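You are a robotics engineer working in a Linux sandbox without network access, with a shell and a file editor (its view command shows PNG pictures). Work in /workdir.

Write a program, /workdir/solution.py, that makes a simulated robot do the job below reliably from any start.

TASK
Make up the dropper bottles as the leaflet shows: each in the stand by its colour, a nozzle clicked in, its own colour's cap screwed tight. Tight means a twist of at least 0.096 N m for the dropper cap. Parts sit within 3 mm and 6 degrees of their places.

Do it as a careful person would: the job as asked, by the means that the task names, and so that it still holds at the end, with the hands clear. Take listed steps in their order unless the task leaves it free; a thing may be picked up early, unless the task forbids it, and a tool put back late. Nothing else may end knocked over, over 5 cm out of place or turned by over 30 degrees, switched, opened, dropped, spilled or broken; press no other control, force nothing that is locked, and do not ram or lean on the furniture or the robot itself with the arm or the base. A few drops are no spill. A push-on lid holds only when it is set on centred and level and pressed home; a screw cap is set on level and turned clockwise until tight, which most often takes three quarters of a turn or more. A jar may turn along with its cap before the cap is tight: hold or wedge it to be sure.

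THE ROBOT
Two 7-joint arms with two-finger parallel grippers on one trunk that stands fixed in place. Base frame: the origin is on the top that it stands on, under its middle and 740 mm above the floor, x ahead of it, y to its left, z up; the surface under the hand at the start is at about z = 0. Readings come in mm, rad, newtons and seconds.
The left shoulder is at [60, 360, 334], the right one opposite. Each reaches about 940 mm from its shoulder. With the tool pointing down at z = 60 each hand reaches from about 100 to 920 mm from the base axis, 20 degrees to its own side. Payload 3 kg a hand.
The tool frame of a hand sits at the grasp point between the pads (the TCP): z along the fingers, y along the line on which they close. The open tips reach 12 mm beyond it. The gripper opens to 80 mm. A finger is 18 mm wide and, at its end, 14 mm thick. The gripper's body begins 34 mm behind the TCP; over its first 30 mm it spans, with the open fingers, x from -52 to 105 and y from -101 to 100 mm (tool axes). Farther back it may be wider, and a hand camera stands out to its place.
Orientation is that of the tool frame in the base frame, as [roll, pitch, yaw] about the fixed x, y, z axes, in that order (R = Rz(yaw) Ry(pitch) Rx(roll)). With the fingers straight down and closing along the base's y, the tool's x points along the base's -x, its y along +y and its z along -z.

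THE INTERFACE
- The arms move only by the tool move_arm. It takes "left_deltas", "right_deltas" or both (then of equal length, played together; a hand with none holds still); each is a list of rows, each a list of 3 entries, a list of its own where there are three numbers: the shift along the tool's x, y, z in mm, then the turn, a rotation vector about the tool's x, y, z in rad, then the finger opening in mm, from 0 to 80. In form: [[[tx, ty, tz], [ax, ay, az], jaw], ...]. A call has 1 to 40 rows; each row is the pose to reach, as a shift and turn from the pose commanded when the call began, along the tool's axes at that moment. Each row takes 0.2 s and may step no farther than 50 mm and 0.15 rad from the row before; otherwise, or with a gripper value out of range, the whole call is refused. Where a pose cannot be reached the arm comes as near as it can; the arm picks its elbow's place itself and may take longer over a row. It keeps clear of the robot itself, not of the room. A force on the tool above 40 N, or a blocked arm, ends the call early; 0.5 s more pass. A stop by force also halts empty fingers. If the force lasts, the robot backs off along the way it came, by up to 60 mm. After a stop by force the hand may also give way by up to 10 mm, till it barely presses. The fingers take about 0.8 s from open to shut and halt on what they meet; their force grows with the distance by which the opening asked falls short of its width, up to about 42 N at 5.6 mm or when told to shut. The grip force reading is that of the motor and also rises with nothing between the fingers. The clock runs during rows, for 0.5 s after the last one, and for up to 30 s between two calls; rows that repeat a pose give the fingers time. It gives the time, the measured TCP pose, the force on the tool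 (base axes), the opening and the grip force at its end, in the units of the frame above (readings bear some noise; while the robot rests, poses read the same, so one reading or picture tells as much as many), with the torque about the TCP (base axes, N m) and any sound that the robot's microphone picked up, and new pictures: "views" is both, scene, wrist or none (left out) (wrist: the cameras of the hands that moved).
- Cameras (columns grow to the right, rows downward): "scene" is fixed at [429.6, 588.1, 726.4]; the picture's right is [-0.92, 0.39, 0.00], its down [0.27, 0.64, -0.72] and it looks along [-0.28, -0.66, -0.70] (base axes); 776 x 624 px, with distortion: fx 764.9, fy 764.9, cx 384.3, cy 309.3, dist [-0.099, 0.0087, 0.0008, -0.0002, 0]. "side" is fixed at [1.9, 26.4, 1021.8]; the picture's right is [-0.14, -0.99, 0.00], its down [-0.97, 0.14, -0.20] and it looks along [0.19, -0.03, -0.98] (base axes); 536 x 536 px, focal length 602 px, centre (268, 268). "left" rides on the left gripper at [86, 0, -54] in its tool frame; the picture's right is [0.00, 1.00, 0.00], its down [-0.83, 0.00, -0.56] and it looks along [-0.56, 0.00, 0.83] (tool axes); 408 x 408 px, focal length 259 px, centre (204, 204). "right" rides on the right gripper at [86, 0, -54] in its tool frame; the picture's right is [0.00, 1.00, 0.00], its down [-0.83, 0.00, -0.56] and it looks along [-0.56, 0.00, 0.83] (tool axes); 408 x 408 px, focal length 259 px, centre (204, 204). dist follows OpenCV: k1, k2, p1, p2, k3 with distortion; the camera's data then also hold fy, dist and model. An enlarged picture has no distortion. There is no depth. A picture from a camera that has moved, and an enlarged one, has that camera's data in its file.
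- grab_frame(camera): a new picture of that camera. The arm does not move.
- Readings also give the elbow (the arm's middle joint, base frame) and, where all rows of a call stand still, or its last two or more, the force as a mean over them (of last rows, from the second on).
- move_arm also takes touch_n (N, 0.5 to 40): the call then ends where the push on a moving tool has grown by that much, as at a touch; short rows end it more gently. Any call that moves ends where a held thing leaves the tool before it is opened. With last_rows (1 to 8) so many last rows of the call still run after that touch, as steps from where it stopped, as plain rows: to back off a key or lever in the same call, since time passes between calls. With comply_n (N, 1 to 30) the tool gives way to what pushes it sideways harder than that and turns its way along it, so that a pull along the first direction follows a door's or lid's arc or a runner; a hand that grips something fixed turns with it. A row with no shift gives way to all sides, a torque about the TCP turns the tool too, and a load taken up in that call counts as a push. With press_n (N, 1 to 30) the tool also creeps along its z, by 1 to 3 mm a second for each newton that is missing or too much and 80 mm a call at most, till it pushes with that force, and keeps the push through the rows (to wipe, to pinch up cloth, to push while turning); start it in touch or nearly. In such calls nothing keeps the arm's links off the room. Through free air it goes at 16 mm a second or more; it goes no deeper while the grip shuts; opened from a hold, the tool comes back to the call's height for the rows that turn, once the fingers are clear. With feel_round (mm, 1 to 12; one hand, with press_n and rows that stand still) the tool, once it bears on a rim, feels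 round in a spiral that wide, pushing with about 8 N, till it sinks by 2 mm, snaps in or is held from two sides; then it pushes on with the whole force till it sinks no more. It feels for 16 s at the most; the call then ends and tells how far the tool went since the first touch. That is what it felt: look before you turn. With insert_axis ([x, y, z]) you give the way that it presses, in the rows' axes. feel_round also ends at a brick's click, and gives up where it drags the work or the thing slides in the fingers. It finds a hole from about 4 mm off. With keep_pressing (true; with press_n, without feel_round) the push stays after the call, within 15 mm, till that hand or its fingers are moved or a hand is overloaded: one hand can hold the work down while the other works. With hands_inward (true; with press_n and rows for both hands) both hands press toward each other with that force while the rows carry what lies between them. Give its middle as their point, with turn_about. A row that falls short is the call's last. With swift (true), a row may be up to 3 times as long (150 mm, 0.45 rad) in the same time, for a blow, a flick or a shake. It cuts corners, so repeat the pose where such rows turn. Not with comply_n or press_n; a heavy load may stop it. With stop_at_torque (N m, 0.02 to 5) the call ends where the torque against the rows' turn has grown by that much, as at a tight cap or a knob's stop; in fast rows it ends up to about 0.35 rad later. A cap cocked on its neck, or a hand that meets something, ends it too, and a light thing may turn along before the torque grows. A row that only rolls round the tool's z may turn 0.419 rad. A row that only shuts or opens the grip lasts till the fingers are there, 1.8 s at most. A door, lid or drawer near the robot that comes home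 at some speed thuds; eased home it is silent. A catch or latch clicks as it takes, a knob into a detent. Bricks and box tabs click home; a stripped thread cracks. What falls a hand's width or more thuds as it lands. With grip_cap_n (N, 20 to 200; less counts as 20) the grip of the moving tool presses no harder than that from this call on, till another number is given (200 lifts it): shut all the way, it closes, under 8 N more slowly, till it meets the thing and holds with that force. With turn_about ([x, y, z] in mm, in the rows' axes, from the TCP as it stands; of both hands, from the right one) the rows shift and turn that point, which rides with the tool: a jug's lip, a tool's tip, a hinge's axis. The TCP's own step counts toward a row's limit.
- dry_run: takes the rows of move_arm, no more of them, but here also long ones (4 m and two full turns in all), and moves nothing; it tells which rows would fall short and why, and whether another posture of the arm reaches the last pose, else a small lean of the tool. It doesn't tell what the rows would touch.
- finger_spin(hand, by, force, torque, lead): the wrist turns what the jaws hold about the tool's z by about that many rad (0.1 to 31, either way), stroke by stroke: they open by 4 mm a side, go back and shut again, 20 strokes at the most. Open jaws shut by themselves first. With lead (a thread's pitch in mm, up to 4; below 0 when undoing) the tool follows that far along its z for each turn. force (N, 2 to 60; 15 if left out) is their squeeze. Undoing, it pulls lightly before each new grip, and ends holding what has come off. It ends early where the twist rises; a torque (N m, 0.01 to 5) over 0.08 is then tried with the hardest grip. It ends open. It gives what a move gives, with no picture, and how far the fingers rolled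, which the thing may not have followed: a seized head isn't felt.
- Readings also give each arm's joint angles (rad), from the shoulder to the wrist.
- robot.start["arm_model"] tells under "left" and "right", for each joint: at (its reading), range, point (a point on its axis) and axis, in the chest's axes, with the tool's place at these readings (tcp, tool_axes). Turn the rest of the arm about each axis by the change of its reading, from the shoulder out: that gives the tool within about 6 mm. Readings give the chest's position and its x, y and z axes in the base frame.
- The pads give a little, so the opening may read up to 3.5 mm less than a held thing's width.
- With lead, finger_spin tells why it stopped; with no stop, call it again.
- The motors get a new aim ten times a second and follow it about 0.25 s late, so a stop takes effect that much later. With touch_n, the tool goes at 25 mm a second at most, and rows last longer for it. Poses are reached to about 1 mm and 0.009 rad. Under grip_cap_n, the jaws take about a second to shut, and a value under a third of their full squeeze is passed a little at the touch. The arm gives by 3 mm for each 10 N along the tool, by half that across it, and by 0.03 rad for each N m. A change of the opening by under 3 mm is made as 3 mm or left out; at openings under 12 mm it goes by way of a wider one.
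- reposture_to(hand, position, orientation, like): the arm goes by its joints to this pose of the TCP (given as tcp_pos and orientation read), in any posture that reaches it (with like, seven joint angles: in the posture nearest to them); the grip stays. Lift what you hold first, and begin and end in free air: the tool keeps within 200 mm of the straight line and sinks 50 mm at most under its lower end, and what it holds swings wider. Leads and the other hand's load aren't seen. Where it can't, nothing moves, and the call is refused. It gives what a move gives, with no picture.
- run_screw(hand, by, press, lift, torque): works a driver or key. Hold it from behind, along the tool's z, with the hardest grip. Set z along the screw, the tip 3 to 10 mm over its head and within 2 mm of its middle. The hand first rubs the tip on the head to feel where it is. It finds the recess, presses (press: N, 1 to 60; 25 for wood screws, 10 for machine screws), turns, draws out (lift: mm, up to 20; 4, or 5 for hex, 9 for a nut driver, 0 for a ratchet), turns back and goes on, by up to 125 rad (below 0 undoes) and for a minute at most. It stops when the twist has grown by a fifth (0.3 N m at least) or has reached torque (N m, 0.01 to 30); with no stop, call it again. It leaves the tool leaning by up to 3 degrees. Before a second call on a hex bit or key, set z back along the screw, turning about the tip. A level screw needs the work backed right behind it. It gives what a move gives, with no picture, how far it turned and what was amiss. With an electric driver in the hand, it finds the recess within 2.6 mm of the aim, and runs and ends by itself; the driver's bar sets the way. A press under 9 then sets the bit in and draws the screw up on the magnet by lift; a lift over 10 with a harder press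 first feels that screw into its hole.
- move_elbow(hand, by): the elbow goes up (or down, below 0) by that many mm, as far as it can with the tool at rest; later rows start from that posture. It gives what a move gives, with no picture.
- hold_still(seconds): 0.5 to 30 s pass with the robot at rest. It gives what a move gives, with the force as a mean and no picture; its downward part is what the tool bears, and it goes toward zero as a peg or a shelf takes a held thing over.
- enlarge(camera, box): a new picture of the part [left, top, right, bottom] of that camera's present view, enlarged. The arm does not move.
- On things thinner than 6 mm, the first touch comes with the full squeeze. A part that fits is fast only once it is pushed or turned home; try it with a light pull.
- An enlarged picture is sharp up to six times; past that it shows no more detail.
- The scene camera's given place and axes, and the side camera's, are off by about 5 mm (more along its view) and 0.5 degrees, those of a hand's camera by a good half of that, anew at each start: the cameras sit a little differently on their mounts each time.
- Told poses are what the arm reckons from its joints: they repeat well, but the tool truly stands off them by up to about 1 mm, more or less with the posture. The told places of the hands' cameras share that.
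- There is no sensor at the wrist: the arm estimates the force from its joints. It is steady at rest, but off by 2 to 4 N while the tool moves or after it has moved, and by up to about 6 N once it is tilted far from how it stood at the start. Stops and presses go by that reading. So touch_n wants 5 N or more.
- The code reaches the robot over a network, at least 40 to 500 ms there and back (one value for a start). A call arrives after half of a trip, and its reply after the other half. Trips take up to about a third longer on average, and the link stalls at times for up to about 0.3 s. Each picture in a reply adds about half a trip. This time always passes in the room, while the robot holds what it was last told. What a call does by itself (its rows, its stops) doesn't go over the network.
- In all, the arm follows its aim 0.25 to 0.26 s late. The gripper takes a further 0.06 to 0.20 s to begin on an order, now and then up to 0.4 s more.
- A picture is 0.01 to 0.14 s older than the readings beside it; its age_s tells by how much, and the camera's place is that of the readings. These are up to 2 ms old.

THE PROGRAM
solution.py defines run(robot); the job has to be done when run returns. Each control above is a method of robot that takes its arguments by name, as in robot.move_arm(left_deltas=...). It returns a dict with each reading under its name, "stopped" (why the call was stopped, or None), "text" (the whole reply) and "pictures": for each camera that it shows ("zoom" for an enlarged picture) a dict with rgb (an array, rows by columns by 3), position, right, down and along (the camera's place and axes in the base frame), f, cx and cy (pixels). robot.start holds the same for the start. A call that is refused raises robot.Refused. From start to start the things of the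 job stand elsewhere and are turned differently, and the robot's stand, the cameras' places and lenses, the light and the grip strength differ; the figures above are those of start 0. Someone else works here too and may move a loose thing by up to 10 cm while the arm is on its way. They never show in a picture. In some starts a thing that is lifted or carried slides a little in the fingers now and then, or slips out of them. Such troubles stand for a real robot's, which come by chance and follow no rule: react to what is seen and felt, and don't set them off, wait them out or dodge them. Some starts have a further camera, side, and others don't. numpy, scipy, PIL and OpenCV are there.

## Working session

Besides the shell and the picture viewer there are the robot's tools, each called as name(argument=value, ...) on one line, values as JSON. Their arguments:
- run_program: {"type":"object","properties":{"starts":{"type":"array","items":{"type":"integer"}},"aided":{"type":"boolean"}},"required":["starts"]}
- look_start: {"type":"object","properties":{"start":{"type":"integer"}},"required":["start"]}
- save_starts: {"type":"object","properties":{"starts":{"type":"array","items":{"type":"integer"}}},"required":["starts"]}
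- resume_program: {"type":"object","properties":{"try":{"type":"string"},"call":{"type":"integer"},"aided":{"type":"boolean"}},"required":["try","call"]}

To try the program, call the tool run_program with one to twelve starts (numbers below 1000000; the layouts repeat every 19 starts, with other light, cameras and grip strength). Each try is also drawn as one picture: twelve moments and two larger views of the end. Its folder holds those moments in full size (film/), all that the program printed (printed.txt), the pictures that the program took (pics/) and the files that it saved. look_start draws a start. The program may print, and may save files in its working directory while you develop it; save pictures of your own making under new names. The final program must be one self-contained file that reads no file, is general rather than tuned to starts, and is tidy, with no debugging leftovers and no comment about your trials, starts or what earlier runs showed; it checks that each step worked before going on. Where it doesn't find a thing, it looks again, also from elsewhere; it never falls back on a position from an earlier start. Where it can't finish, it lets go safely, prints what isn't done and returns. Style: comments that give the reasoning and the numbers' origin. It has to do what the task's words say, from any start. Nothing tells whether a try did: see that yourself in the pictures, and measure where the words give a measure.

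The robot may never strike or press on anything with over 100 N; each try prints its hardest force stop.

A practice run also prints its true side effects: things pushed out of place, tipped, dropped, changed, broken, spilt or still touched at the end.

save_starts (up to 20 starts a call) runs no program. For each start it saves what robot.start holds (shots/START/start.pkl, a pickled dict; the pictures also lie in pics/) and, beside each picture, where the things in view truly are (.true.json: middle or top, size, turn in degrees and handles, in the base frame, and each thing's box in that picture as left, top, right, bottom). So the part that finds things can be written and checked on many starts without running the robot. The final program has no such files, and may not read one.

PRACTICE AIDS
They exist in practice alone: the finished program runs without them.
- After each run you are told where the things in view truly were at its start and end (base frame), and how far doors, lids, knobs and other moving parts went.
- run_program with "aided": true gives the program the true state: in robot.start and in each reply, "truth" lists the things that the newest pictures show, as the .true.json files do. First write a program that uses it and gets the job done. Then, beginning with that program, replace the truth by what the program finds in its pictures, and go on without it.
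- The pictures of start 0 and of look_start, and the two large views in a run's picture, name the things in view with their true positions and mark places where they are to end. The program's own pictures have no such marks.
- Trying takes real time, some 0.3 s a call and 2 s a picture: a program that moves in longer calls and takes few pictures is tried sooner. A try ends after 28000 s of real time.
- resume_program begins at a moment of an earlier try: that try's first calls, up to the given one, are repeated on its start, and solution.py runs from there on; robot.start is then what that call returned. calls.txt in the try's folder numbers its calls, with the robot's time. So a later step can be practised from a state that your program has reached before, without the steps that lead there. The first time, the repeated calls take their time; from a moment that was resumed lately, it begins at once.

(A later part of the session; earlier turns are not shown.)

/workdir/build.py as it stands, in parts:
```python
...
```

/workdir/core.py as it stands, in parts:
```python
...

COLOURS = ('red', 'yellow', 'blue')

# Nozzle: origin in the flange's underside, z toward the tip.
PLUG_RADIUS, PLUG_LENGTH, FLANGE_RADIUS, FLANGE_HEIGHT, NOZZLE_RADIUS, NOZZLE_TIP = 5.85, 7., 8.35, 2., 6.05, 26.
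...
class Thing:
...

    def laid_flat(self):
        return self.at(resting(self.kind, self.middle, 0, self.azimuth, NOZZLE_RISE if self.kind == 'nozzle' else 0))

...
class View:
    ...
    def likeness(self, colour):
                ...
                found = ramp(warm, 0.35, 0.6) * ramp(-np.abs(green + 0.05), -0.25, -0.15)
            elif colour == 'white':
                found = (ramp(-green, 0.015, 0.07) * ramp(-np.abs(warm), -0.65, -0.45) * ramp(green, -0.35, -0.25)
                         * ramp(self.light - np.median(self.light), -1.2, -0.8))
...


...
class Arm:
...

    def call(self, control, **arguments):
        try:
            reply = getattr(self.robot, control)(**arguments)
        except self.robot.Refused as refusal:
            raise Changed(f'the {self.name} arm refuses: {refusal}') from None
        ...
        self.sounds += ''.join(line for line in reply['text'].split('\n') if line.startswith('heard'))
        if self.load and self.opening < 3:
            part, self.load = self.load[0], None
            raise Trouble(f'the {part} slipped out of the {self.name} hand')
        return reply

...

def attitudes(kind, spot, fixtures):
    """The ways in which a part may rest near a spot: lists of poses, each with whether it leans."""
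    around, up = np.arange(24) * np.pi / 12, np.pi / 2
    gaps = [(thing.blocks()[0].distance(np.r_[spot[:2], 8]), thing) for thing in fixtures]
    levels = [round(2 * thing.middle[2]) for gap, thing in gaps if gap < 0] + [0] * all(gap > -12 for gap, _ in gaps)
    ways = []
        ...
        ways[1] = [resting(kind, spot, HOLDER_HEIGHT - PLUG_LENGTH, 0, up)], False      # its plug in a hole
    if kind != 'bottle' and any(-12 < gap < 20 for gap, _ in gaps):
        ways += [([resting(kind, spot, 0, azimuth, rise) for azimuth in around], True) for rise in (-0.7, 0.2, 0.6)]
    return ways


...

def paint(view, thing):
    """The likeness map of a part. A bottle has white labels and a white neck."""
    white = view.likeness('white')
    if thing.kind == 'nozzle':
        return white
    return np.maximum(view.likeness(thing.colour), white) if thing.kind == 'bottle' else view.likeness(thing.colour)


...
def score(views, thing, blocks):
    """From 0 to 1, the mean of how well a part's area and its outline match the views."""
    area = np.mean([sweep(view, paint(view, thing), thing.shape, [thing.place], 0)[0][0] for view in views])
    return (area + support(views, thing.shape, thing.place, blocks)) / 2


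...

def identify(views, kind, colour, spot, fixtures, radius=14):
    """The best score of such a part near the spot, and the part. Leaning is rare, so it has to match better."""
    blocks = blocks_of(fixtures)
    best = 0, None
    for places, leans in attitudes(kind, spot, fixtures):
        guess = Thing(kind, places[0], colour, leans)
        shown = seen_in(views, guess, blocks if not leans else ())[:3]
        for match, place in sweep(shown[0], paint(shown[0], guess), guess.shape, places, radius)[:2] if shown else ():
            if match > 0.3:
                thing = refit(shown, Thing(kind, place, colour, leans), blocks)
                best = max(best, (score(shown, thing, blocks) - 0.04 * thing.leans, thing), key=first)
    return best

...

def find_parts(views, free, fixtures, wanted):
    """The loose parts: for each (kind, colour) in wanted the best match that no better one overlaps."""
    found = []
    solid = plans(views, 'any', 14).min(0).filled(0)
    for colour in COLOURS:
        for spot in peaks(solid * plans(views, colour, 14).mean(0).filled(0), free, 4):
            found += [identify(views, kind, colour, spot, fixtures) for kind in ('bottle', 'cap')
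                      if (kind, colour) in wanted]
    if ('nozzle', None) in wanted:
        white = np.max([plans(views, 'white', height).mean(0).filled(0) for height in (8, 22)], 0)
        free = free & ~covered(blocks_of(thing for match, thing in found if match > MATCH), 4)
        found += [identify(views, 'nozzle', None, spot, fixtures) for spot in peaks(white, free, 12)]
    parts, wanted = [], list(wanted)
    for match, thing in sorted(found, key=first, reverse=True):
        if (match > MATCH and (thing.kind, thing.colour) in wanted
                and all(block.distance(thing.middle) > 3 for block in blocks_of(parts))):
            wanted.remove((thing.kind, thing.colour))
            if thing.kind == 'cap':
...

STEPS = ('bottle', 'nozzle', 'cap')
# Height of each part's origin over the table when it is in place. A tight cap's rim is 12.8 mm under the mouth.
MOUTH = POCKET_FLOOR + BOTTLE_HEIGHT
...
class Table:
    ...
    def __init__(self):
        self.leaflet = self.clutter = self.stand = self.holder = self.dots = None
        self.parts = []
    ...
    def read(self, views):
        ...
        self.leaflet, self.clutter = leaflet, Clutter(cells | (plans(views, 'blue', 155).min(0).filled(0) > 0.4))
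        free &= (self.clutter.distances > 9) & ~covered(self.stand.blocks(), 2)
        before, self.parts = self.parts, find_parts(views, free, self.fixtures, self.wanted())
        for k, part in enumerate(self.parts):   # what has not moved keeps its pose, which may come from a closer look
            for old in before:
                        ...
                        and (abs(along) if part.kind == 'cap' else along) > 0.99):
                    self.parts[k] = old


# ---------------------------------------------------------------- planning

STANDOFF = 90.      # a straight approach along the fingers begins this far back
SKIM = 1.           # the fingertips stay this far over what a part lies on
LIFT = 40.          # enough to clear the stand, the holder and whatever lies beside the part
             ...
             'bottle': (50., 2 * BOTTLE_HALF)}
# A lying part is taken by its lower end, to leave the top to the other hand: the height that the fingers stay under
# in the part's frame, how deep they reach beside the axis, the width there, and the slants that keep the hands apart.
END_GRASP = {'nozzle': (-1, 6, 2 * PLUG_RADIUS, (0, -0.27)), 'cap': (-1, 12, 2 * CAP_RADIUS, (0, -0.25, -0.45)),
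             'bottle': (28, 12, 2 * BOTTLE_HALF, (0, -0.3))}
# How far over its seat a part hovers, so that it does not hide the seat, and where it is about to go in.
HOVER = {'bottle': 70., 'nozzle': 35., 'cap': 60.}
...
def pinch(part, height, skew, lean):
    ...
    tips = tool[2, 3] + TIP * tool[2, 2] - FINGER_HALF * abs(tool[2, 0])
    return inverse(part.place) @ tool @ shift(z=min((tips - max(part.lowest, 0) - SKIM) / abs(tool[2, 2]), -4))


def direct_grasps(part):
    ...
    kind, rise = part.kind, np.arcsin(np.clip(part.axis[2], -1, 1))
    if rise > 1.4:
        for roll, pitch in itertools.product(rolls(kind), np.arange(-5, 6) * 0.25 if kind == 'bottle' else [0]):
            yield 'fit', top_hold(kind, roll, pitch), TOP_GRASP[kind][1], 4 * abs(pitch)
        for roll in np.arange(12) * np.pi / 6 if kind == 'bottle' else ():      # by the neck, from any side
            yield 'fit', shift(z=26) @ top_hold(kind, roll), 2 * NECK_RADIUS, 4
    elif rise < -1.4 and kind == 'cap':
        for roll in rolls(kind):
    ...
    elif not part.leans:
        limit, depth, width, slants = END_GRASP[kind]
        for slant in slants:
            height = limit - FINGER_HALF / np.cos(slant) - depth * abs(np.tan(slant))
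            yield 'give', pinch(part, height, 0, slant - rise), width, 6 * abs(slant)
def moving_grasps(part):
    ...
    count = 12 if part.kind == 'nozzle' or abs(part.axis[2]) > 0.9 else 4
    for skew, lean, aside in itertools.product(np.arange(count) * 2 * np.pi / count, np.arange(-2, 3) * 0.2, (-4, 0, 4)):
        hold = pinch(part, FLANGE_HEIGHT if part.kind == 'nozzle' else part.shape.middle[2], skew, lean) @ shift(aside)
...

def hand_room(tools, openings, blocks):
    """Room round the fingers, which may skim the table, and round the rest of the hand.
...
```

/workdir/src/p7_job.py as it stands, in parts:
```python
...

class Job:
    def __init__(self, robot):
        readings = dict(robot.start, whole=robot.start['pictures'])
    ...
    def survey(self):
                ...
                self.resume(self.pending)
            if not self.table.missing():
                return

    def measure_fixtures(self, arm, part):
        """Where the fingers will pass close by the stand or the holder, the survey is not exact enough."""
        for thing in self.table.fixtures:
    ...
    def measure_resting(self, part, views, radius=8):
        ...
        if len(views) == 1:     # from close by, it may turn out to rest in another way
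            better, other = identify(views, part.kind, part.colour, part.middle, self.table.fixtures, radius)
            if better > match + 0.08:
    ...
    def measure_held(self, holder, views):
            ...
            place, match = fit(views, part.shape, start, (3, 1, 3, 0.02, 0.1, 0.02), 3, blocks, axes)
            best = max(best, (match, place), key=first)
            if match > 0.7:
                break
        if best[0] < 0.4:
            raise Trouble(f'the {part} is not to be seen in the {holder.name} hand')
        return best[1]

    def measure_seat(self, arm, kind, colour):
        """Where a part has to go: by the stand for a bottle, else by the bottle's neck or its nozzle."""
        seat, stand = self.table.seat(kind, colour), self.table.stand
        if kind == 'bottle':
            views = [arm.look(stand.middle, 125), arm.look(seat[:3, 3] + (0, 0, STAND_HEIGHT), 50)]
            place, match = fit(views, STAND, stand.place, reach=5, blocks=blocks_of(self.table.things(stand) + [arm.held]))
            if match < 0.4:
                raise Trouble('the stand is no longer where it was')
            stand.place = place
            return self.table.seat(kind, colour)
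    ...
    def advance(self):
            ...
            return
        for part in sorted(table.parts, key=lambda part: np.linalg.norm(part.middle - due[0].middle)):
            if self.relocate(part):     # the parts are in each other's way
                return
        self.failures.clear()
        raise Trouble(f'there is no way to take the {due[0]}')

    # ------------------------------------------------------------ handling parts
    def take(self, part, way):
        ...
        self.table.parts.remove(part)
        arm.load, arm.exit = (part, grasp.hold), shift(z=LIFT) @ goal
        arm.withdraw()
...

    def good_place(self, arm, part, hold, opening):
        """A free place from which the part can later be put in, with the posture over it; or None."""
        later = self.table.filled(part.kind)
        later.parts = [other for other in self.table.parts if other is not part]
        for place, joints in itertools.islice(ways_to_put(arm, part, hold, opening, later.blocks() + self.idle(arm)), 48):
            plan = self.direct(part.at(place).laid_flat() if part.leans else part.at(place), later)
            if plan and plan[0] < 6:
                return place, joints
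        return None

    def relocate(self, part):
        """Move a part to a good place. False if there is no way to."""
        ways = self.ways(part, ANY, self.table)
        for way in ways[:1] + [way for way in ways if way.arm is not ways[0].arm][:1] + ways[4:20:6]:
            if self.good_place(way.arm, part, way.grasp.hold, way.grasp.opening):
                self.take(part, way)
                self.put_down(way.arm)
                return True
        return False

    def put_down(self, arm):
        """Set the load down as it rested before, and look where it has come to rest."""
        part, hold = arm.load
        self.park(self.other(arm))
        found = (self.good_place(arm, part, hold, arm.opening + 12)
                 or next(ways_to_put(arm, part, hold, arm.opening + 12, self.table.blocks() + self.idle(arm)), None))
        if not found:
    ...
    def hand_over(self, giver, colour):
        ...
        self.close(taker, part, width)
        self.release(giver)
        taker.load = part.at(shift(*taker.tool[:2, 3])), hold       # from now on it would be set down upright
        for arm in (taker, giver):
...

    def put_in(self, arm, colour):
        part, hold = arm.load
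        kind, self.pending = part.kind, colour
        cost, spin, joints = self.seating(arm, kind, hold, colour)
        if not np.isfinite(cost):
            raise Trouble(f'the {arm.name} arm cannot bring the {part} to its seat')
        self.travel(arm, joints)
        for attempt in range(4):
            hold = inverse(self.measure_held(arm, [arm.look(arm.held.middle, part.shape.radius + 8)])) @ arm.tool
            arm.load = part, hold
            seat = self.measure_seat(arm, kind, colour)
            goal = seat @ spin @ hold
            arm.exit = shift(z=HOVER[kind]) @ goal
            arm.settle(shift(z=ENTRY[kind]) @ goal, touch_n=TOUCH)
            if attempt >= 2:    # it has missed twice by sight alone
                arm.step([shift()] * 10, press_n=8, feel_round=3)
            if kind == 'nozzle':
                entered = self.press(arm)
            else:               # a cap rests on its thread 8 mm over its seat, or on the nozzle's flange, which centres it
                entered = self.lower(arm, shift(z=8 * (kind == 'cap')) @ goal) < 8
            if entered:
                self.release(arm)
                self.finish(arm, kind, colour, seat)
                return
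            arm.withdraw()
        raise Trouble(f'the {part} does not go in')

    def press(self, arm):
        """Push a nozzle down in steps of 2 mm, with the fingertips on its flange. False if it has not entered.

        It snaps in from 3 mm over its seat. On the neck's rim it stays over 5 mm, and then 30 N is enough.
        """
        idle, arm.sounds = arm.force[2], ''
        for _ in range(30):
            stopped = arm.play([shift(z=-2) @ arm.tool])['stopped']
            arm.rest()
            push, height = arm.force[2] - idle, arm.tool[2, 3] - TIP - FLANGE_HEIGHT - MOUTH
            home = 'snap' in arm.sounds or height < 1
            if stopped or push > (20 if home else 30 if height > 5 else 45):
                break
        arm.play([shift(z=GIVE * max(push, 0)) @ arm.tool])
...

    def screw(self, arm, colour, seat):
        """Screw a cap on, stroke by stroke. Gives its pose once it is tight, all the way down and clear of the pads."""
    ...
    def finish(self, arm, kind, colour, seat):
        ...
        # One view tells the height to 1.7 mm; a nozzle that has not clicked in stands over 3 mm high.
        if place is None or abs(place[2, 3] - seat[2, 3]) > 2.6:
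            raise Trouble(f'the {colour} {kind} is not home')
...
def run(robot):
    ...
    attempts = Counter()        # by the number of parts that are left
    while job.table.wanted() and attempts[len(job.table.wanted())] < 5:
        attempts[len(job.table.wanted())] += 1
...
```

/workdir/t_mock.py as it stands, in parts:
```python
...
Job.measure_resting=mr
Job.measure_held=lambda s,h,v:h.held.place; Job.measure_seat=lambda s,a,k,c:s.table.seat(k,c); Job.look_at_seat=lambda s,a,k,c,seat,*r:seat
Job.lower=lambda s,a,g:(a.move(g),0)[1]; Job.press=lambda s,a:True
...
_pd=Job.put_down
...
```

```bash
cd /workdir && cp -r src src_bak_037 && cat > /tmp/e1.py <<'E'
from ed import sub
# ---- p2
sub('p2', '''    def laid_flat(self):
''', '''    def set_upright(self):
        return self.at(shift(*self.middle[:2]))

    def laid_flat(self):
''')
# ---- p3
sub('p3', '''            elif colour == 'white':
''', '''            elif colour == 'bright':    # white has the hue of the grey stand, but is brighter by 0.3
                found = self.likeness('white') * ramp(self.light - np.median(self.light), -0.1, 0.8)
            elif colour == 'white':
''')
# ---- p4
sub('p4', '''    def call(self, control, **arguments):
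        try:
''', '''    def call(self, control, **arguments):
        width = self.opening
        try:
''')
sub('p4', '''        if self.load and self.opening < 3:
            part, self.load = self.load[0], None
            raise''', '''        if self.load and (self.opening < 3 or 'left the tool' in (reply['stopped'] or '')):
            # A part falls faster than the fingers close. They catch it again only if it has landed, so it is let go.
            part, self.load = self.load[0], None
            self.grip(width + 10)
            self.exit = self.tool @ shift(z=-50)
            raise''')
# ---- p5
sub('p5', '''def attitudes(kind, spot, fixtures):
    """The ways in which a part may rest near a spot: lists of poses, each with whether it leans."""
    around, up = np.arange(24) * np.pi / 12, np.pi / 2
    gaps = [(thing.blocks()[0].distance(np.r_[spot[:2], 8]), thing) for thing in fixtures]
''', '''def attitudes(kind, spot, things, fallen):
    """The ways in which a part may rest near a spot: lists of poses, each with whether it leans.

    Small parts may lean on the stand or the holder; one that has fallen may lean on anything.
    """
    around, up = np.arange(24) * np.pi / 12, np.pi / 2
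    gaps = [(thing.blocks()[0].distance(np.r_[spot[:2], 8]), thing) for thing in things if thing.kind not in STEPS]
''')
sub('p5', '''    if kind != 'bottle' and any(-12 < gap < 20 for gap, _ in gaps):
        ways += [([resting(kind, spot, 0, azimuth, rise) for azimuth in around], True) for rise in (-0.7, 0.2, 0.6)]
    return ways
''', '''    if kind == 'bottle' and STAND_HEIGHT in levels:
        ways.append(([resting(kind, spot, POCKET_FLOOR, azimuth, up) for azimuth in around[:6]], False))
    if fallen or (kind != 'bottle' and any(-12 < gap < 20 for gap, _ in gaps)):
        rises = (-0.5, -0.2, 0.2, 0.5, 1.1) if kind == 'bottle' else (-0.7, 0.2, 0.6)
        ways += [([resting(kind, spot, level, azimuth, rise) for azimuth in around], True)
                 for rise in rises for level in (levels if fallen else [0])]
    return ways
''')
sub('p5', '''def paint(view, thing):
    """The likeness map of a part. A bottle has white labels and a white neck."""
    white = view.likeness('white')
    if thing.kind == 'nozzle':
        return white
    return np.maximum(view.likeness(thing.colour), white) if thing.kind == 'bottle' else view.likeness(thing.colour)
''', '''def matches(view, thing, places, radius):
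    """A part's best matches in the view, by area. A bottle's labels and neck are white, but so may be what is behind."""
    maps = [view.likeness(thing.colour or 'white')]
    if thing.kind == 'bottle':
        maps.append(np.maximum(maps[0], view.likeness('white')))
    if thing.kind == 'nozzle' and thing.middle[2] > STAND_HEIGHT:
        maps.append(view.likeness('bright'))
    return max((sweep(view, likeness, thing.shape, places, radius) for likeness in maps), key=lambda found: found[0][0])
''')
sub('p5', "np.mean([sweep(view, paint(view, thing), thing.shape, [thing.place], 0)[0][0] for view in views])", "np.mean([matches(view, thing, [thing.place], 0)[0][0] for view in views])")
sub('p5', '''def identify(views, kind, colour, spot, fixtures, radius=14):''', '''def identify(views, kind, colour, spot, things, radius=14, fallen=False):''')
sub('p5', '''    blocks = blocks_of(fixtures)
    best = 0, None
    for places, leans in attitudes(kind, spot, fixtures):
''', '''    blocks = blocks_of(things)
    best = 0, None
    for places, leans in attitudes(kind, spot, things, fallen):
''')
sub('p5', "sweep(shown[0], paint(shown[0], guess), guess.shape, places, radius)[:2] if shown", "matches(shown[0], guess, places, radius)[:2] if shown")
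sub('p5', '''def find_parts(views, free, fixtures, wanted):
    """The loose parts: for each (kind, colour) in wanted the best match that no better one overlaps."""
    found = []
    solid = plans(views, 'any', 14).min(0).filled(0)
    for colour in COLOURS:
        for spot in peaks(solid * plans(views, colour, 14).mean(0).filled(0), free, 4):
            found += [identify(views, kind, colour, spot, fixtures) for kind in ('bottle', 'cap')
                      if (kind, colour) in wanted]
    if ('nozzle', None) in wanted:
        white = np.max([plans(views, 'white', height).mean(0).filled(0) for height in (8, 22)], 0)
        free = free & ~covered(blocks_of(thing for match, thing in found if match > MATCH), 4)
        found += [identify(views, 'nozzle', None, spot, fixtures) for spot in peaks(white, free, 12)]
    parts, wanted = [], list(wanted)
    for match, thing in sorted(found, key=first, reverse=True):
        if (match > MATCH and (thing.kind, thing.colour) in wanted
                and all(block.distance(thing.middle) > 3 for block in blocks_of(parts))):
''', '''def find_parts(views, free, things, wanted, level=0, fallen=False):
    """The loose parts on a level: for each (kind, colour) in wanted the best match that overlaps no other part."""
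    found, known = [], [thing for thing in things if thing.kind in STEPS]
    solid = plans(views, 'any', level + 14).min(0).filled(0)
    for colour in COLOURS:
        for spot in peaks(solid * plans(views, colour, level + 14).mean(0).filled(0), free, 4):
            found += [identify(views, kind, colour, spot, things, fallen=fallen) for kind in ('bottle', 'cap')
                      if (kind, colour) in wanted]
    if ('nozzle', None) in wanted:
        layers = [plans(views, 'bright' if level else 'white', level + height) for height in (8, 22)]
        white = np.max([layer.mean(0).filled(0) for layer in layers], 0)
        free = free & ~covered(blocks_of(known + [thing for match, thing in found if match > MATCH]), 4)
        found += [identify(views, 'nozzle', None, spot, things, fallen=fallen) for spot in peaks(white, free, 12)]
    parts, wanted = [], list(wanted)
    for match, thing in sorted(found, key=first, reverse=True):
        if (match > MATCH and (thing.kind, thing.colour) in wanted
                and all(block.distance(thing.middle) > 3 for block in blocks_of(known + parts))):
''')
sub('p5', "self.leaflet = self.clutter = self.stand = self.holder = self.dots = None", "self.leaflet = self.clutter = self.stand = self.holder = self.dots = self.free = None")
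sub('p5', '''        free &= (self.clutter.distances > 9) & ~covered(self.stand.blocks(), 2)
        before, self.parts = self.parts, find_parts(views, free, self.fixtures, self.wanted())
''', '''        self.free = free & (self.clutter.distances > 9) & ~covered(self.stand.blocks(), 2)
        before, self.parts = self.parts, []
        self.parts = find_parts(views, self.free, self.things(), self.wanted())
''')
sub('p5', '''                    self.parts[k] = old
''', '''                    self.parts[k] = old

    def search(self, views):
        """Look for missing parts where they may have fallen: on the stand, or leaning on other things."""
        for level, free in ((STAND_HEIGHT, covered(self.stand.blocks(), 2)), (0, self.free)):
            self.parts += find_parts(views, free, self.things(), self.missing(), level, True)
''')
sub('p5', '''STEPS = ('bottle', 'nozzle', 'cap')
''', '')
sub('p2', '''COLOURS = ('red', 'yellow', 'blue')
''', '''COLOURS = ('red', 'yellow', 'blue')
STEPS = ('bottle', 'nozzle', 'cap')     # the parts, in the leaflet's order
''')
# ---- p6
sub('p6', '''# A lying part is taken by its lower end, to leave the top to the other hand: the height that the fingers stay under
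# in the part's frame, how deep they reach beside the axis, the width there, and the slants that keep the hands apart.
END_GRASP = {'nozzle': (-1, 6, 2 * PLUG_RADIUS, (0, -0.27)), 'cap': (-1, 12, 2 * CAP_RADIUS, (0, -0.25, -0.45)),
             'bottle': (28, 12, 2 * BOTTLE_HALF, (0, -0.3))}
''', '''# A lying nozzle or cap is taken by its lower end, 1 mm under its origin, to leave the top to the other hand:
# how deep the fingers reach beside its axis, the width there, and the slants that keep the hands apart.
END_GRASP = {'nozzle': (6, 2 * PLUG_RADIUS, (0, -0.27)), 'cap': (12, 2 * CAP_RADIUS, (0, -0.25, -0.45))}
''')
sub('p6', '''    return inverse(part.place) @ tool @ shift(z=min((tips - max(part.lowest, 0) - SKIM) / abs(tool[2, 2]), -4))
''', '''    level = part.lowest + 1 if part.lowest > 3 else 0       # a top other than the table's is less well known
    return inverse(part.place) @ tool @ shift(z=min((tips - level - SKIM) / abs(tool[2, 2]), -4))
''')
sub('p6', '''    if rise > 1.4:
        for roll, pitch in itertools.product(rolls(kind), np.arange(-5, 6) * 0.25 if kind == 'bottle' else [0]):
            yield 'fit', top_hold(kind, roll, pitch), TOP_GRASP[kind][1], 4 * abs(pitch)
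        for roll in np.arange(12) * np.pi / 6 if kind == 'bottle' else ():      # by the neck, from any side
            yield 'fit', shift(z=26) @ top_hold(kind, roll), 2 * NECK_RADIUS, 4
''', '''    if kind == 'bottle':    # nothing is pressed or turned, so the hand may slant: that takes a lying bottle too
        for roll, pitch in itertools.product(rolls(kind), np.arange(-5, 6) * 0.25):
            hold = top_hold(kind, roll, pitch)
            yield 'fit', hold, 2 * BOTTLE_HALF, 2 * abs(pitch) + 2 * angle_between((part.place @ hold)[:3, 2], -Z)
        for roll in np.arange(12) * np.pi / 6:      # by the neck, from any side
            yield 'fit', shift(z=26) @ top_hold(kind, roll), 2 * NECK_RADIUS, 4
    elif rise > 1.4:
        for roll in rolls(kind):
            yield 'fit', top_hold(kind, roll), TOP_GRASP[kind][1], 0
''')
sub('p6', '''        limit, depth, width, slants = END_GRASP[kind]
        for slant in slants:
            height = limit - FINGER_HALF''', '''        depth, width, slants = END_GRASP[kind]
        for slant in slants:
            height = -1 - FINGER_HALF''')
sub('p6', "np.arange(-2, 3) * 0.2, (-4, 0, 4))", "np.arange(-4, 5) * 0.2, (-4, 0, 4))")
E
PYTHONPATH=.:$PYTHONPATH python /tmp/e1.py && cat ed.py && cat t_map.py
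```

```text
import glob
def sub(f,a,b):
    f=glob.glob(f'/workdir/src/{f}*')[0] if not f.startswith('dev') else '/workdir/'+f
    s=open(f).read(); assert s.count(a)==1,(f,s.count(a),a); open(f,'w').write(s.replace(a,b))
from t_mock import *
def world(n=1):
    J=Job(Fake(n)); T=pickle.load(open(f'v/world{n}.pkl','rb')); J.table=T
    for a in J.arms: setq(a,a.home)
    return J
if __name__=='__main__':
    J=world(1); T=J.table; T.parts=[]; T.stand.place=shift(380,-100); T.holder=None
    for kind,rise in (('bottle',np.pi/2),('bottle',0),('cap',0),('nozzle',NOZZLE_RISE)):
        if sys.argv[1:] and f'{kind}{rise:.0f}' not in sys.argv[1:]: continue
        print(kind,rise)
        for r in (120,135,160,200,250):
            row=''
            for a in (-120,-90,-60,-30,0,30,45,60,90):
                spot=np.array([60,360])+r*heading(np.radians(a))[:2]; row+=f' {a}:'
                for az in (np.arange(4)*np.pi/8 if rise>1 else np.arange(4)*np.pi/4):
                    w=J.ways(Thing(kind,resting(kind,spot,0,az,rise),'red'),ANY,T)
                    row+=w[0].arm.name[0] if w else '.'
            print(r,row,flush=True)
```

```bash
cd /workdir && cat > /tmp/e2.py <<'E'
from ed import sub
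sub('p7', '''            if not self.table.missing():
                return

''', '''            if not self.table.missing():
                return
        self.table.search(views)

''')
sub('p7', "identify(views, part.kind, part.colour, part.middle, self.table.fixtures, radius)", "identify(views, part.kind, part.colour, part.middle, self.table.things(part), radius)")
sub('p7', '''            best = max(best, (match, place), key=first)
            if match > 0.7:
                break
        if best[0] < 0.4:
            raise Trouble(f'the {part} is not to be seen in the {holder.name} hand')
        return best[1]
''', '''            best = max(best, (match, place), key=first)
            if match > 0.7 and not has_slid(part.place, place):
                break
        if best[0] < 0.4:
            raise Trouble(f'the {part} is not to be seen in the {holder.name} hand')
        return best[1]

    def check_hold(self, arm, planned):
        """Measure the arm's hold of its load. A part that has slid is not safe to put in; it is to be taken anew."""
        part, view = arm.load[0], arm.look(arm.held.middle, arm.held.shape.radius + 8)
        hold = inverse(self.measure_held(arm, [view])) @ arm.tool
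        if has_slid(inverse(planned), inverse(hold)):
            arm.load = part, hold
            raise Changed(f'the {part} has slid in the {arm.name} hand')
        return hold
''')
sub('p7', '''class Job:
''', '''def has_slid(before, now):
    """A held part is measured to 3 mm along the camera's view and to 0.04 rad; more than that is a slide."""
    distance, angle = apart(before, now)
    return distance > 4.2 or angle > 0.09


class Job:
''')
sub('p7', '''        for part in sorted(table.parts, key=lambda part: np.linalg.norm(part.middle - due[0].middle)):
            if self.relocate(part):     # the parts are in each other's way
                return
        self.failures.clear()
        raise Trouble(f'there is no way to take the {due[0]}')
''', '''        if not any(self.make_room(part) for part in due):
            self.failures.clear()
            raise Trouble(f'there is no way to take the {due[0]}')

    def make_room(self, part):
        """Move a loose part away that hinders the best grasp of this one. False if there is none to move."""
        bare = copy.copy(self.table)
        bare.parts = []
        plan = self.direct(part, bare)
        for way in [plan[1]] if plan else self.ways(part, ANY, bare)[:1]:
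            needed = hand_blocks(part.place @ way.grasp.hold, way.grasp.opening)
            for other in self.table.parts:
                if other is not part and not ways_to_take(way.arm, part, [way.grasp], other.blocks()):
                    if self.relocate(other, needed):
                        return True
        return False
''')
sub('p7', "arm.load, arm.exit = (part, grasp.hold), shift(z=LIFT) @ goal", "arm.load, arm.exit = (as_set_down(part, grasp), grasp.hold), shift(z=LIFT) @ goal")
sub('p7', '''    def good_place(self, arm, part, hold, opening):
        """A free place from which the part can later be put in, with the posture over it; or None."""
        later = self.table.filled(part.kind)
        later.parts = [other for other in self.table.parts if other is not part]
        for place, joints in itertools.islice(ways_to_put(arm, part, hold, opening, later.blocks() + self.idle(arm)), 48):
            plan = self.direct(part.at(place).laid_flat() if part.leans else part.at(place), later)
            if plan and plan[0] < 6:
                return place, joints
        return None

    def relocate(self, part):
        """Move a part to a good place. False if there is no way to."""
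        ways = self.ways(part, ANY, self.table)
        for way in ways[:1] + [way for way in ways if way.arm is not ways[0].arm][:1] + ways[4:20:6]:
            if self.good_place(way.arm, part, way.grasp.hold, way.grasp.opening):
                self.take(part, way)
                self.put_down(way.arm)
                return True
        return False

    def put_down(self, arm):
        """Set the load down as it rested before, and look where it has come to rest."""
        part, hold = arm.load
        self.park(self.other(arm))
        found = (self.good_place(arm, part, hold, arm.opening + 12)
''', '''    def good_place(self, arm, load, opening, others, needed):
        """A place from which a part can later be put in, with the posture over it; or None.

        It is clear of the other loose parts, and of the blocks that mark room needed for something else.
        """
        part, hold = load
        later = self.table.filled(part.kind)
        later.parts = others
        places = ways_to_put(arm, part, hold, opening, later.blocks() + self.idle(arm) + list(needed))
        for place, joints in itertools.islice(places, 48):
            plan = self.direct(part.at(place).laid_flat() if part.leans else part.at(place), later)
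            if plan and plan[0] < (9 if part.kind == 'bottle' else 6):
                return place, joints
        return None

    def relocate(self, part, needed=()):
        """Move a part to a good place. False if there is no way to."""
        ways, others = self.ways(part, ANY, self.table), [other for other in self.table.parts if other is not part]
        for way in ways[:1] + [way for way in ways if way.arm is not ways[0].arm][:1] + ways[4:20:6]:
            grasp = way.grasp
            if self.good_place(way.arm, (as_set_down(part, grasp), grasp.hold), grasp.opening, others, needed):
                self.take(part, way)
                self.put_down(way.arm, needed)
                return True
        return False

    def put_down(self, arm, needed=()):
        """Set the load down, and look where it has come to rest."""
        part, hold = arm.load
        self.park(self.other(arm))
        found = (self.good_place(arm, arm.load, arm.opening + 12, self.table.parts, needed)
''')
sub('p7', "taker.load = part.at(shift(*taker.tool[:2, 3])), hold       # from now on it would be set down upright", "taker.load = giver_part.set_upright(), hold")
sub('p7', "        self.release(giver)\n        taker.load = giver_part.set_upright(), hold", "        taker.load = giver.held.set_upright(), hold\n        self.release(giver)")
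a = open('/workdir/src/p7_job.py').read()
i, j = a.index("    def put_in(self"), a.index("    def screw(self")
a = a[:i] + '''    def put_in(self, arm, colour):
        part, planned = arm.load
        kind, self.pending = part.kind, colour
        cost, spin, joints = self.seating(arm, kind, planned, colour)
        if not np.isfinite(cost):
            raise Trouble(f'the {arm.name} arm cannot bring the {part} to its seat')
        self.travel(arm, joints)
        for _ in range(3):
            seat = self.measure_seat(arm, kind, colour)
            arm.load = part, self.check_hold(arm, planned)
            goal = seat @ spin @ arm.load[1]
            arm.exit = shift(z=HOVER[kind]) @ goal
            arm.settle(shift(z=ENTRY[kind]) @ goal, touch_n=TOUCH)
            if kind == 'nozzle':    # pressed askew, it would be forced out of the fingers
                self.check_hold(arm, planned)
                entered = self.press(arm)
            else:                   # a cap comes to rest on its thread, 8 mm over its seat
                entered = self.insert(arm, shift(z=8 * (kind == 'cap')) @ goal)
            if entered:
                self.release(arm)
                self.finish(arm, kind, colour, seat)
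                return
            arm.withdraw()
        raise Trouble(f'the {part} does not go in')

    def insert(self, arm, goal):
        """Lower a bottle or a cap, on past the push by which the lead-in centres it. False if it has not entered.

        On the pocket's rim a bottle stays 22 mm high. A cap that stays on the nozzle's flange is centred well enough.
        """
        left = np.inf
        for _ in range(3):
            before, left = left, self.lower(arm, goal)
            if left < 4 or left > before - 1:
                break
        return left < 8

    def press(self, arm):
        """Push a nozzle down in steps of 2 mm, with the fingertips on its flange. False if it has not entered.

        It snaps in from 3 mm over its seat. On the neck's rim it stays over 5 mm, where the lead-in takes 20 N at most.
        """
        idle, arm.sounds = arm.force[2], ''
        for _ in range(30):
            stopped = arm.play([shift(z=-2) @ arm.tool])['stopped']
            arm.rest()
            push, height = arm.force[2] - idle, arm.tool[2, 3] - TIP - FLANGE_HEIGHT - MOUTH
            home = 'snap' in arm.sounds or height < 1
            if stopped or push > (20 if home else 23 if height > 5 else 45):
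                break
        arm.play([shift(z=GIVE * max(push, 0)) @ arm.tool])
        return home or height <= 5

''' + a[j:]
open('/workdir/src/p7_job.py', 'w').write(a)
sub('p7', "if place is None or abs(place[2, 3] - seat[2, 3]) > 2.6:", "if place is None or place[2, 3] - seat[2, 3] > 2.6:")
sub('p7', "attempts[len(job.table.wanted())] < 5", "attempts[len(job.table.wanted())] < 8")
sub('p6', '''def hand_room(tools''', '''def as_set_down(part, grasp):
    """A part that is held by its top is set down upright, any other as it rested."""
    return part.set_upright() if grasp.use == 'fit' else part


def hand_room(tools''')
E
PYTHONPATH=.:$PYTHONPATH python /tmp/e2.py && python build.py log && sed -i 's/^Job.measure_held=lambda s,h,v:h.held.place;/Job.measure_held=lambda s,h,v:h.held.place;/; s/^def pd(s,a): _pd(s,a);/def pd(s,a,*r): _pd(s,a,*r);/' t_mock.py && time python t_mock.py q 0 1 2 3 4 5 6 7 8 9 10 11
```

```text
2083 lines
== 0 ok 36 
   nozzle[ 138. -169.] l:move/33/3.8 >>>PUT[300.  80.] 
   nozzle[327. -87.] l:move/17/2.2 >>>>>>PUT[300. 120.] 
== 1 ok 25 
   nozzle[ 297. -118.] l:move/18/1.8 >>>>PUT[ 300. -360.] 
   blue cap[ 222. -266.] l:move/43/3.8 >>>PUT[ 220. -280.] 
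== 2 ok 28 
   nozzle[ 343. -211.] l:move/25/3.3 >>>>PUT[220. -80.] 
   nozzle[149. -57.] l:move/31/2.9 >>>>PUT[ 460. -240.] 
== 3 ok 25 
   nozzle[415.  11.] r:move/33/4.7 >>>>PUT[340. 360.] 
   red cap[ 402. -243.] l:move/26/0.3 >>>>PUT[ 420. -320.] 
== 4 ok 25 
   nozzle[199. -95.] l:move/17/0.3 >>PUT[ 260. -360.] 
   yellow cap[  85. -121.] l:move/26/0.9 >>>>>PUT[340. 360.] 
== 5 ok 27 
   nozzle[427. -47.] l:move/20/2.7 >>>>PUT[ 420. -320.] 
== 6 ok 23 
== 7 ok 21 
== 8 ok 27 
   nozzle[355. -53.] l:move/31/3.4 >>>>PUT[ 340. -360.] 
== 9 ok 27 
   nozzle[ 424. -108.] l:move/18/2.3 >>>>>PUT[340. 320.] 
   nozzle[ 345. -139.] l:move/31/7.0 >>>>>>PUT[ 340. -360.] 
== 10 ok 23 
   nozzle[ 436. -165.] l:move/31/2.8 >>>>PUT[420. 240.] 
== 11 TROUBLE there is no free way for the right arm 3 

   red cap[ 529. -290.] r:move/26/3.8 >
real	4m51.038s
user	4m45.449s
sys	0m0.671s
```

```bash
cd /workdir && cat > /tmp/a.py <<'E'
from sv import *
vs,stage,dots=views_of('runs/037_start14/survey3.pkl')
T=Table(); T.stage=stage; T.dots=dots; T.read(vs)
print(T.missing()); t=time.time()
T.search(vs); print(time.time()-t,[f'{p} {p.middle.round()} {p.axis} {p.leans}' for p in T.parts], T.missing())
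E
PYTHONPATH=.:$PYTHONPATH python /tmp/a.py; time python t_map.py bottle0 cap0
```

```text
[('nozzle', None)]
17.64138650894165 ['blue cap [379.  37.  12.] [ 0.74 -0.67  0.  ] False', 'red cap [ 377. -362.   13.] [-0.49  0.87  0.  ] False', 'yellow cap [ 257. -362.   13.] [ 0.73 -0.68 -0.  ] False', 'nozzle [200.  40.   9.] [-0.75 -0.52  0.42] True'] []
bottle 0
120  -120:.... -90:.... -60:...r -30:.... 0:.... 30:.... 45:.... 60:.... 90:....
135  -120:.... -90:...r -60:..rr -30:r..r 0:r..r 30:ll.. 45:.l.. 60:.ll. 90:..l.
160  -120:.l.. -90:..rr -60:r.rr -30:r..r 0:rl.r 30:ll.. 45:lll. 60:.ll. 90:.lll
200  -120:ll.. -90:r.r. -60:rrrr -30:rrrr 0:rrrr 30:lllr 45:lll. 60:llll 90:.lll
250  -120:l..l -90:.... -60:rrrr -30:rrrr 0:rrrr 30:llll 45:llll 60:llll 90:llll
cap 0
120  -120:.... -90:.... -60:.r.r -30:...r 0:.... 30:.... 45:.... 60:.... 90:....
135  -120:.... -90:.r.r -60:rrrr -30:rrrr 0:rrrr 30:.... 45:.... 60:.... 90:....
160  -120:.l.l -90:rrrr -60:rrrr -30:rrrr 0:rrrr 30:llll 45:llll 60:llll 90:llll
200  -120:llll -90:r.r. -60:rrrr -30:rrrr 0:rrrr 30:lllr 45:llll 60:llll 90:llll
250  -120:llll -90:.... -60:rrrr -30:rrrr 0:rrrr 30:llll 45:llll 60:llll 90:llll
real	1m8.832s
user	1m4.462s
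sys	0m3.451s
```

```bash
cd /workdir && cat > /tmp/a.py <<'E'
from sv import *
import core
vs,stage,dots=views_of('runs/037_start14/survey3.pkl')
T=Table(); T.stage=stage; T.dots=dots; T.read(vs)
_id=core.identify
def idf(views,kind,colour,spot,things,radius=14,fallen=False):
    m,t=_id(views,kind,colour,spot,things,radius,fallen); print(kind,spot[:2],round(m,2),t and (t.middle.round(),t.axis,t.leans)); return m,t
core.identify=idf
T.search(vs)
P=np.array([253,-8,32.])
print('true spot'); m,t=idf(vs,'nozzle',None,P,T.things(),14,True)
bl=blocks_of(T.things())
g=Thing('nozzle',resting('nozzle',P,26,0,NOZZLE_RISE))
print([round(float((v.shows(v.project(carry(g.place,np.vstack(NOZZLE.pieces)[::13])))&~v.hidden(carry(g.place,np.vstack(NOZZLE.pieces)[::13]),bl)).mean()),2) for v in vs])
cv2.imwrite('v/o.png',np.vstack([crops(vs,P,35,size=180),crops(vs,P,35,lambda v:v.likeness('bright'),size=180),crops(vs,(200,40,9),35,size=180)]))
E
PYTHONPATH=.:$PYTHONPATH python /tmp/a.py; python t_mock.py v 11
```

```text
nozzle [255.  -6.] 0.42 (array([263.,   3.,  32.]), array([-0.42,  0.75, -0.51]), True)
nozzle [171. -15.] 0.53 (array([168., -19.,  19.]), array([ 0.54, -0.76,  0.36]), True)
nozzle [ 306. -120.] 0.39 (array([ 311., -130.,   12.]), array([-0.78,  0.41,  0.47]), True)
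nozzle [255. -81.] 0.35 (array([256., -85.,  32.]), array([ 0.52, -0.81, -0.27]), False)
nozzle [222. -57.] 0.37 (array([233., -69.,  24.]), array([ 0.55, -0.74,  0.38]), True)
nozzle [270. -90.] 0.34 (array([255., -86.,  22.]), array([ 0.4 , -0.73, -0.55]), True)
nozzle [213.  42.] 0.57 (array([200.,  40.,   9.]), array([-0.75, -0.52,  0.42]), True)
nozzle [360. -75.] 0.53 (array([359., -69.,   3.]), array([-0.43,  0.58, -0.69]), True)
true spot
nozzle [253.  -8.] 0.41 (array([264.,   3.,  26.]), array([-0.34,  0.64, -0.69]), True)
[0.08, 1.0, 0.59, 1.0, 1.0, 1.0, 0.32, 1.0]
== 11 TROUBLE there is no free way for the right arm 2 
   red cap[ 529. -290.] r:move/26/3.8 >
```

View /workdir/v/o.png

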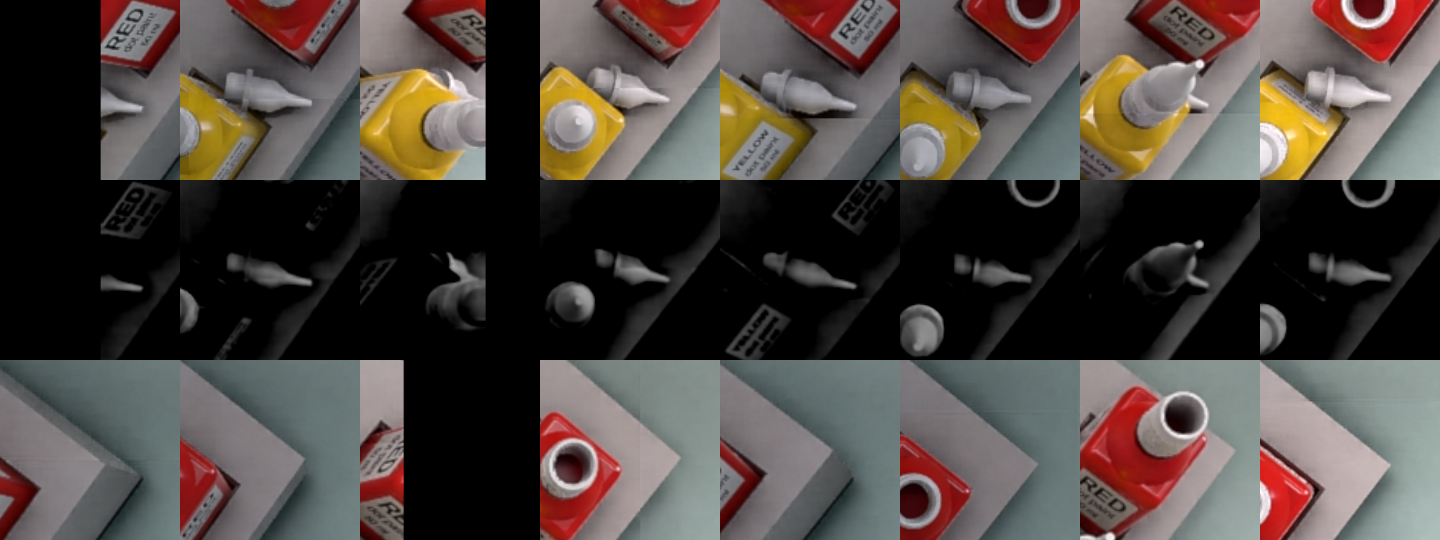

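```bash
cd /workdir && cat > /tmp/e3.py <<'E'
from ed import sub
sub('p5', '''    maps = [view.likeness(thing.colour or 'white')]
    if thing.kind == 'bottle':
        maps.append(np.maximum(maps[0], view.likeness('white')))
    if thing.kind == 'nozzle' and thing.middle[2] > STAND_HEIGHT:
        maps.append(view.likeness('bright'))
''', '''    maps = [view.likeness(thing.colour or ('bright' if thing.middle[2] > STAND_HEIGHT else 'white'))]
    if thing.kind == 'bottle':
        maps.append(np.maximum(maps[0], view.likeness('white')))
''')
sub('p5', '''                best = max(best, (score(shown, thing, blocks) - 0.04 * thing.leans, thing), key=first)
''', '''                points = carry(thing.place, np.vstack(thing.shape.pieces))
                if not thing.leans or clearance(points[None], blocks)[0] > -3:      # it cannot lie within another thing
                    best = max(best, (score(shown, thing, blocks) - 0.04 * thing.leans, thing), key=first)
''')
E
PYTHONPATH=.:$PYTHONPATH python /tmp/e3.py && python build.py log && PYTHONPATH=.:$PYTHONPATH python /tmp/a.py; cat > /tmp/b.py <<'E'
from sv import *
vs,stage,dots=views_of('runs/037_start14/survey3.pkl')
T=Table(); T.stage=stage; T.dots=dots; T.read(vs)
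P=np.array([253,-8,32.]); bl=blocks_of(T.things())
places=[resting('nozzle',P,26,a,NOZZLE_RISE) for a in np.arange(24)*np.pi/12]
g=Thing('nozzle',places[0]); shown=seen_in(vs,g,bl)[:3]
for lo,hi in ((-.1,.8),(-.3,.5),(-.5,.5),(-.1,.3),(0,.25)):
    for v in vs: v.maps['bright']=v.likeness('white')*ramp(v.light-np.median(v.light),lo,hi)
    m=matches(shown[0],g,places,14)[:2]; t=refit(shown,g.at(m[0][1]),bl)
    print(lo,hi,[round(x[0],2) for x in m],t.middle,t.axis,round(score(shown,t,bl),2),round(support(shown,NOZZLE,t.place,bl),2))
E
PYTHONPATH=.:$PYTHONPATH python /tmp/b.py
```

```text
2083 lines
nozzle [255.  -6.] 0.66 (array([254.,  -8.,  32.]), array([ 0.19,  0.95, -0.27]), False)
nozzle [171. -15.] 0.32 (array([170., -19.,  32.]), array([ 0.54, -0.8 , -0.27]), False)
nozzle [ 306. -120.] 0.28 (array([ 308., -126.,   32.]), array([-0.89,  0.38, -0.27]), False)
nozzle [255. -81.] 0.29 (array([256., -85.,  32.]), array([ 0.52, -0.81, -0.27]), False)
nozzle [222. -57.] 0.28 (array([211., -50.,  32.]), array([-0.91,  0.31, -0.27]), False)
nozzle [270. -90.] 0.28 (array([256., -85.,  32.]), array([ 0.52, -0.81, -0.27]), False)
nozzle [213.  42.] 0.31 (array([216.,  41.,  32.]), array([ 0.88, -0.39, -0.27]), False)
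nozzle [360. -75.] 0.28 (array([356., -84.,  32.]), array([-0.25, -0.93, -0.27]), False)
true spot
nozzle [253.  -8.] 0.66 (array([254.,  -8.,  32.]), array([ 0.18,  0.95, -0.27]), False)
[0.05, 0.92, 0.54, 0.89, 0.92, 0.84, 0.27, 0.81]
-0.1 0.8 [0.43, 0.38] [253.65  -8.36  32.48] [ 0.19  0.95 -0.27] 0.66 0.88
-0.3 0.5 [0.53, 0.49] [253.65  -8.36  32.48] [ 0.19  0.95 -0.27] 0.71 0.87
-0.5 0.5 [0.54, 0.49] [253.66  -8.35  32.49] [ 0.19  0.95 -0.27] 0.71 0.87
-0.1 0.3 [0.51, 0.45] [253.65  -8.35  32.48] [ 0.19  0.95 -0.27] 0.7 0.88
0 0.25 [0.48, 0.46] [253.65  -8.35  32.48] [ 0.19  0.95 -0.27] 0.69 0.88
```

```bash
cd /workdir && python - <<'E'
from ed import sub
sub('p3','ramp(self.light - np.median(self.light), -0.1, 0.8)','ramp(self.light - np.median(self.light), -0.4, 0.5)')
E
python build.py log; cat > /tmp/c.py <<'E'
from t_map import *
vs,stage,dots=views_of('runs/037_start14/survey3.pkl')
T=Table(); T.stage=stage; T.dots=dots; T.read(vs); T.search(vs)
J=Job(Fake(14)); J.table=T
for a in J.arms: setq(a,a.home)
p=T.parts[-1]; print(p,p.middle,stage, len(J.ways(p,ANY,T)))
pickle.dump(T,open('v/table14.pkl','wb'))
# graspability over the stand's top
for kind,rise in (('nozzle',NOZZLE_RISE),('cap',0)):
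  T.stage=dict(red=1,yellow=2,blue=2) if kind=='nozzle' else dict(red=2,yellow=2,blue=3); T.parts=[]
  print(kind)
  for y in (-36,-28,-20,-10,0,10,20,30,38):
    row=''
    for x in (0,16,32,48,64,94):
        row+=f' {x}:'
        for az in np.arange(4)*np.pi/4:
            t=Thing(kind,T.stand.place@resting(kind,(x,y),26,az,rise),'red')
            pts=carry(t.place,np.vstack(t.shape.pieces))
            if clearance(pts[None],blocks_of(T.things(T.stand)))[0]<0: row+=' '; continue
            w=J.ways(t,ANY,T); row+=w[0].arm.name[0] if w else '.'
    print(f'{y:4d}',row,flush=True)
J=world(11); 
import core
_r=core.route
def r(arm,goal,blocks):
    try: return _r(arm,goal,blocks)
    except Trouble: print('no route',arm.tool.round(2),arm.chain.forward(goal[None])[0][0].round(2),arm.joints,goal,arm.load); raise
core.route=r
J.survey=lambda:None
try: J.work()
except Trouble as e: print(e)
print(J.table.leaflet.place[:3,3],J.table.leaflet.place[:2,0])
E
PYTHONPATH=.:$PYTHONPATH python /tmp/c.py
```

```text
2083 lines
nozzle [253.65  -8.35  32.49] {'red': 1, 'yellow': 2, 'blue': 2} 0
nozzle
 -36  0:llll 16:llll 32:llll 48:llll 64:llll 94:llll
 -28  0:l.ll 16:l.ll 32:llll 48:llll 64:llll 94:llll
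 -20  0:l    16:l.   32:l.ll 48:.  l 64:l    94:llll
 -10  0:     16:     32: ... 48:     64:     94: rll
   0  0:     16:     32: ... 48:     64:     94:  ll
  10  0:     16:     32: ... 48:     64:     94:  rr
  20  0:     16:     32: ... 48:     64:     94:  rr
  30  0:     16:     32:.... 48:     64:     94:  rr
  38  0:l    16:l  . 32:l... 48:l.   64:l    94:rrrr
cap
 -36  0:l.l. 16:l.l. 32:.... 48:.... 64:...l 94:rlll
 -28  0:l    16:l.   32:.... 48:.  . 64:.    94:rlll
 -20  0:.    16: .   32:  .  48:   . 64:.    94: lr 
 -10  0:.    16: .   32:  .  48:   . 64:.    94: lr 
   0  0:.    16:     32:  .  48:     64:.    94:  r 
  10  0:. .  16:  .  32:  .  48:  .  64:. .  94:  r 
  20  0:r    16:     32:  .  48:     64:.    94:  r 
  30  0:r    16:   . 32:  .  48: .   64:l    94:  .r
  38  0:l    16:   . 32:  .  48: .   64:l    94:  .r
no route [[  -0.41    0.87   -0.28  530.93]
 [   0.72    0.5     0.49 -292.19]
 [   0.56    0.     -0.83   55.99]
 [   0.      0.      0.      1.  ]] [[  -0.8     0.26   -0.54  342.81]
 [   0.22    0.97    0.15 -120.76]
 [   0.56   -0.     -0.83   57.22]
 [   0.      0.      0.      1.  ]] [ 0.    0.47 -0.    2.21  0.67  0.91  0.51] [0.55 0.31 0.   2.5  0.57 0.86 0.32] (<core.Thing object at 0x7f5a92e8b5b0>, array([[ 0.56,  0.  , -0.83,  4.25],
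       [ 0.  , -1.  , -0.  ,  0.  ],
       [-0.83,  0.  , -0.56,  2.91],
       [ 0.  ,  0.  ,  0.  ,  1.  ]]))
there is no free way for the right arm
[514.44 -10.84   0.  ] [ 1.   -0.06]
```

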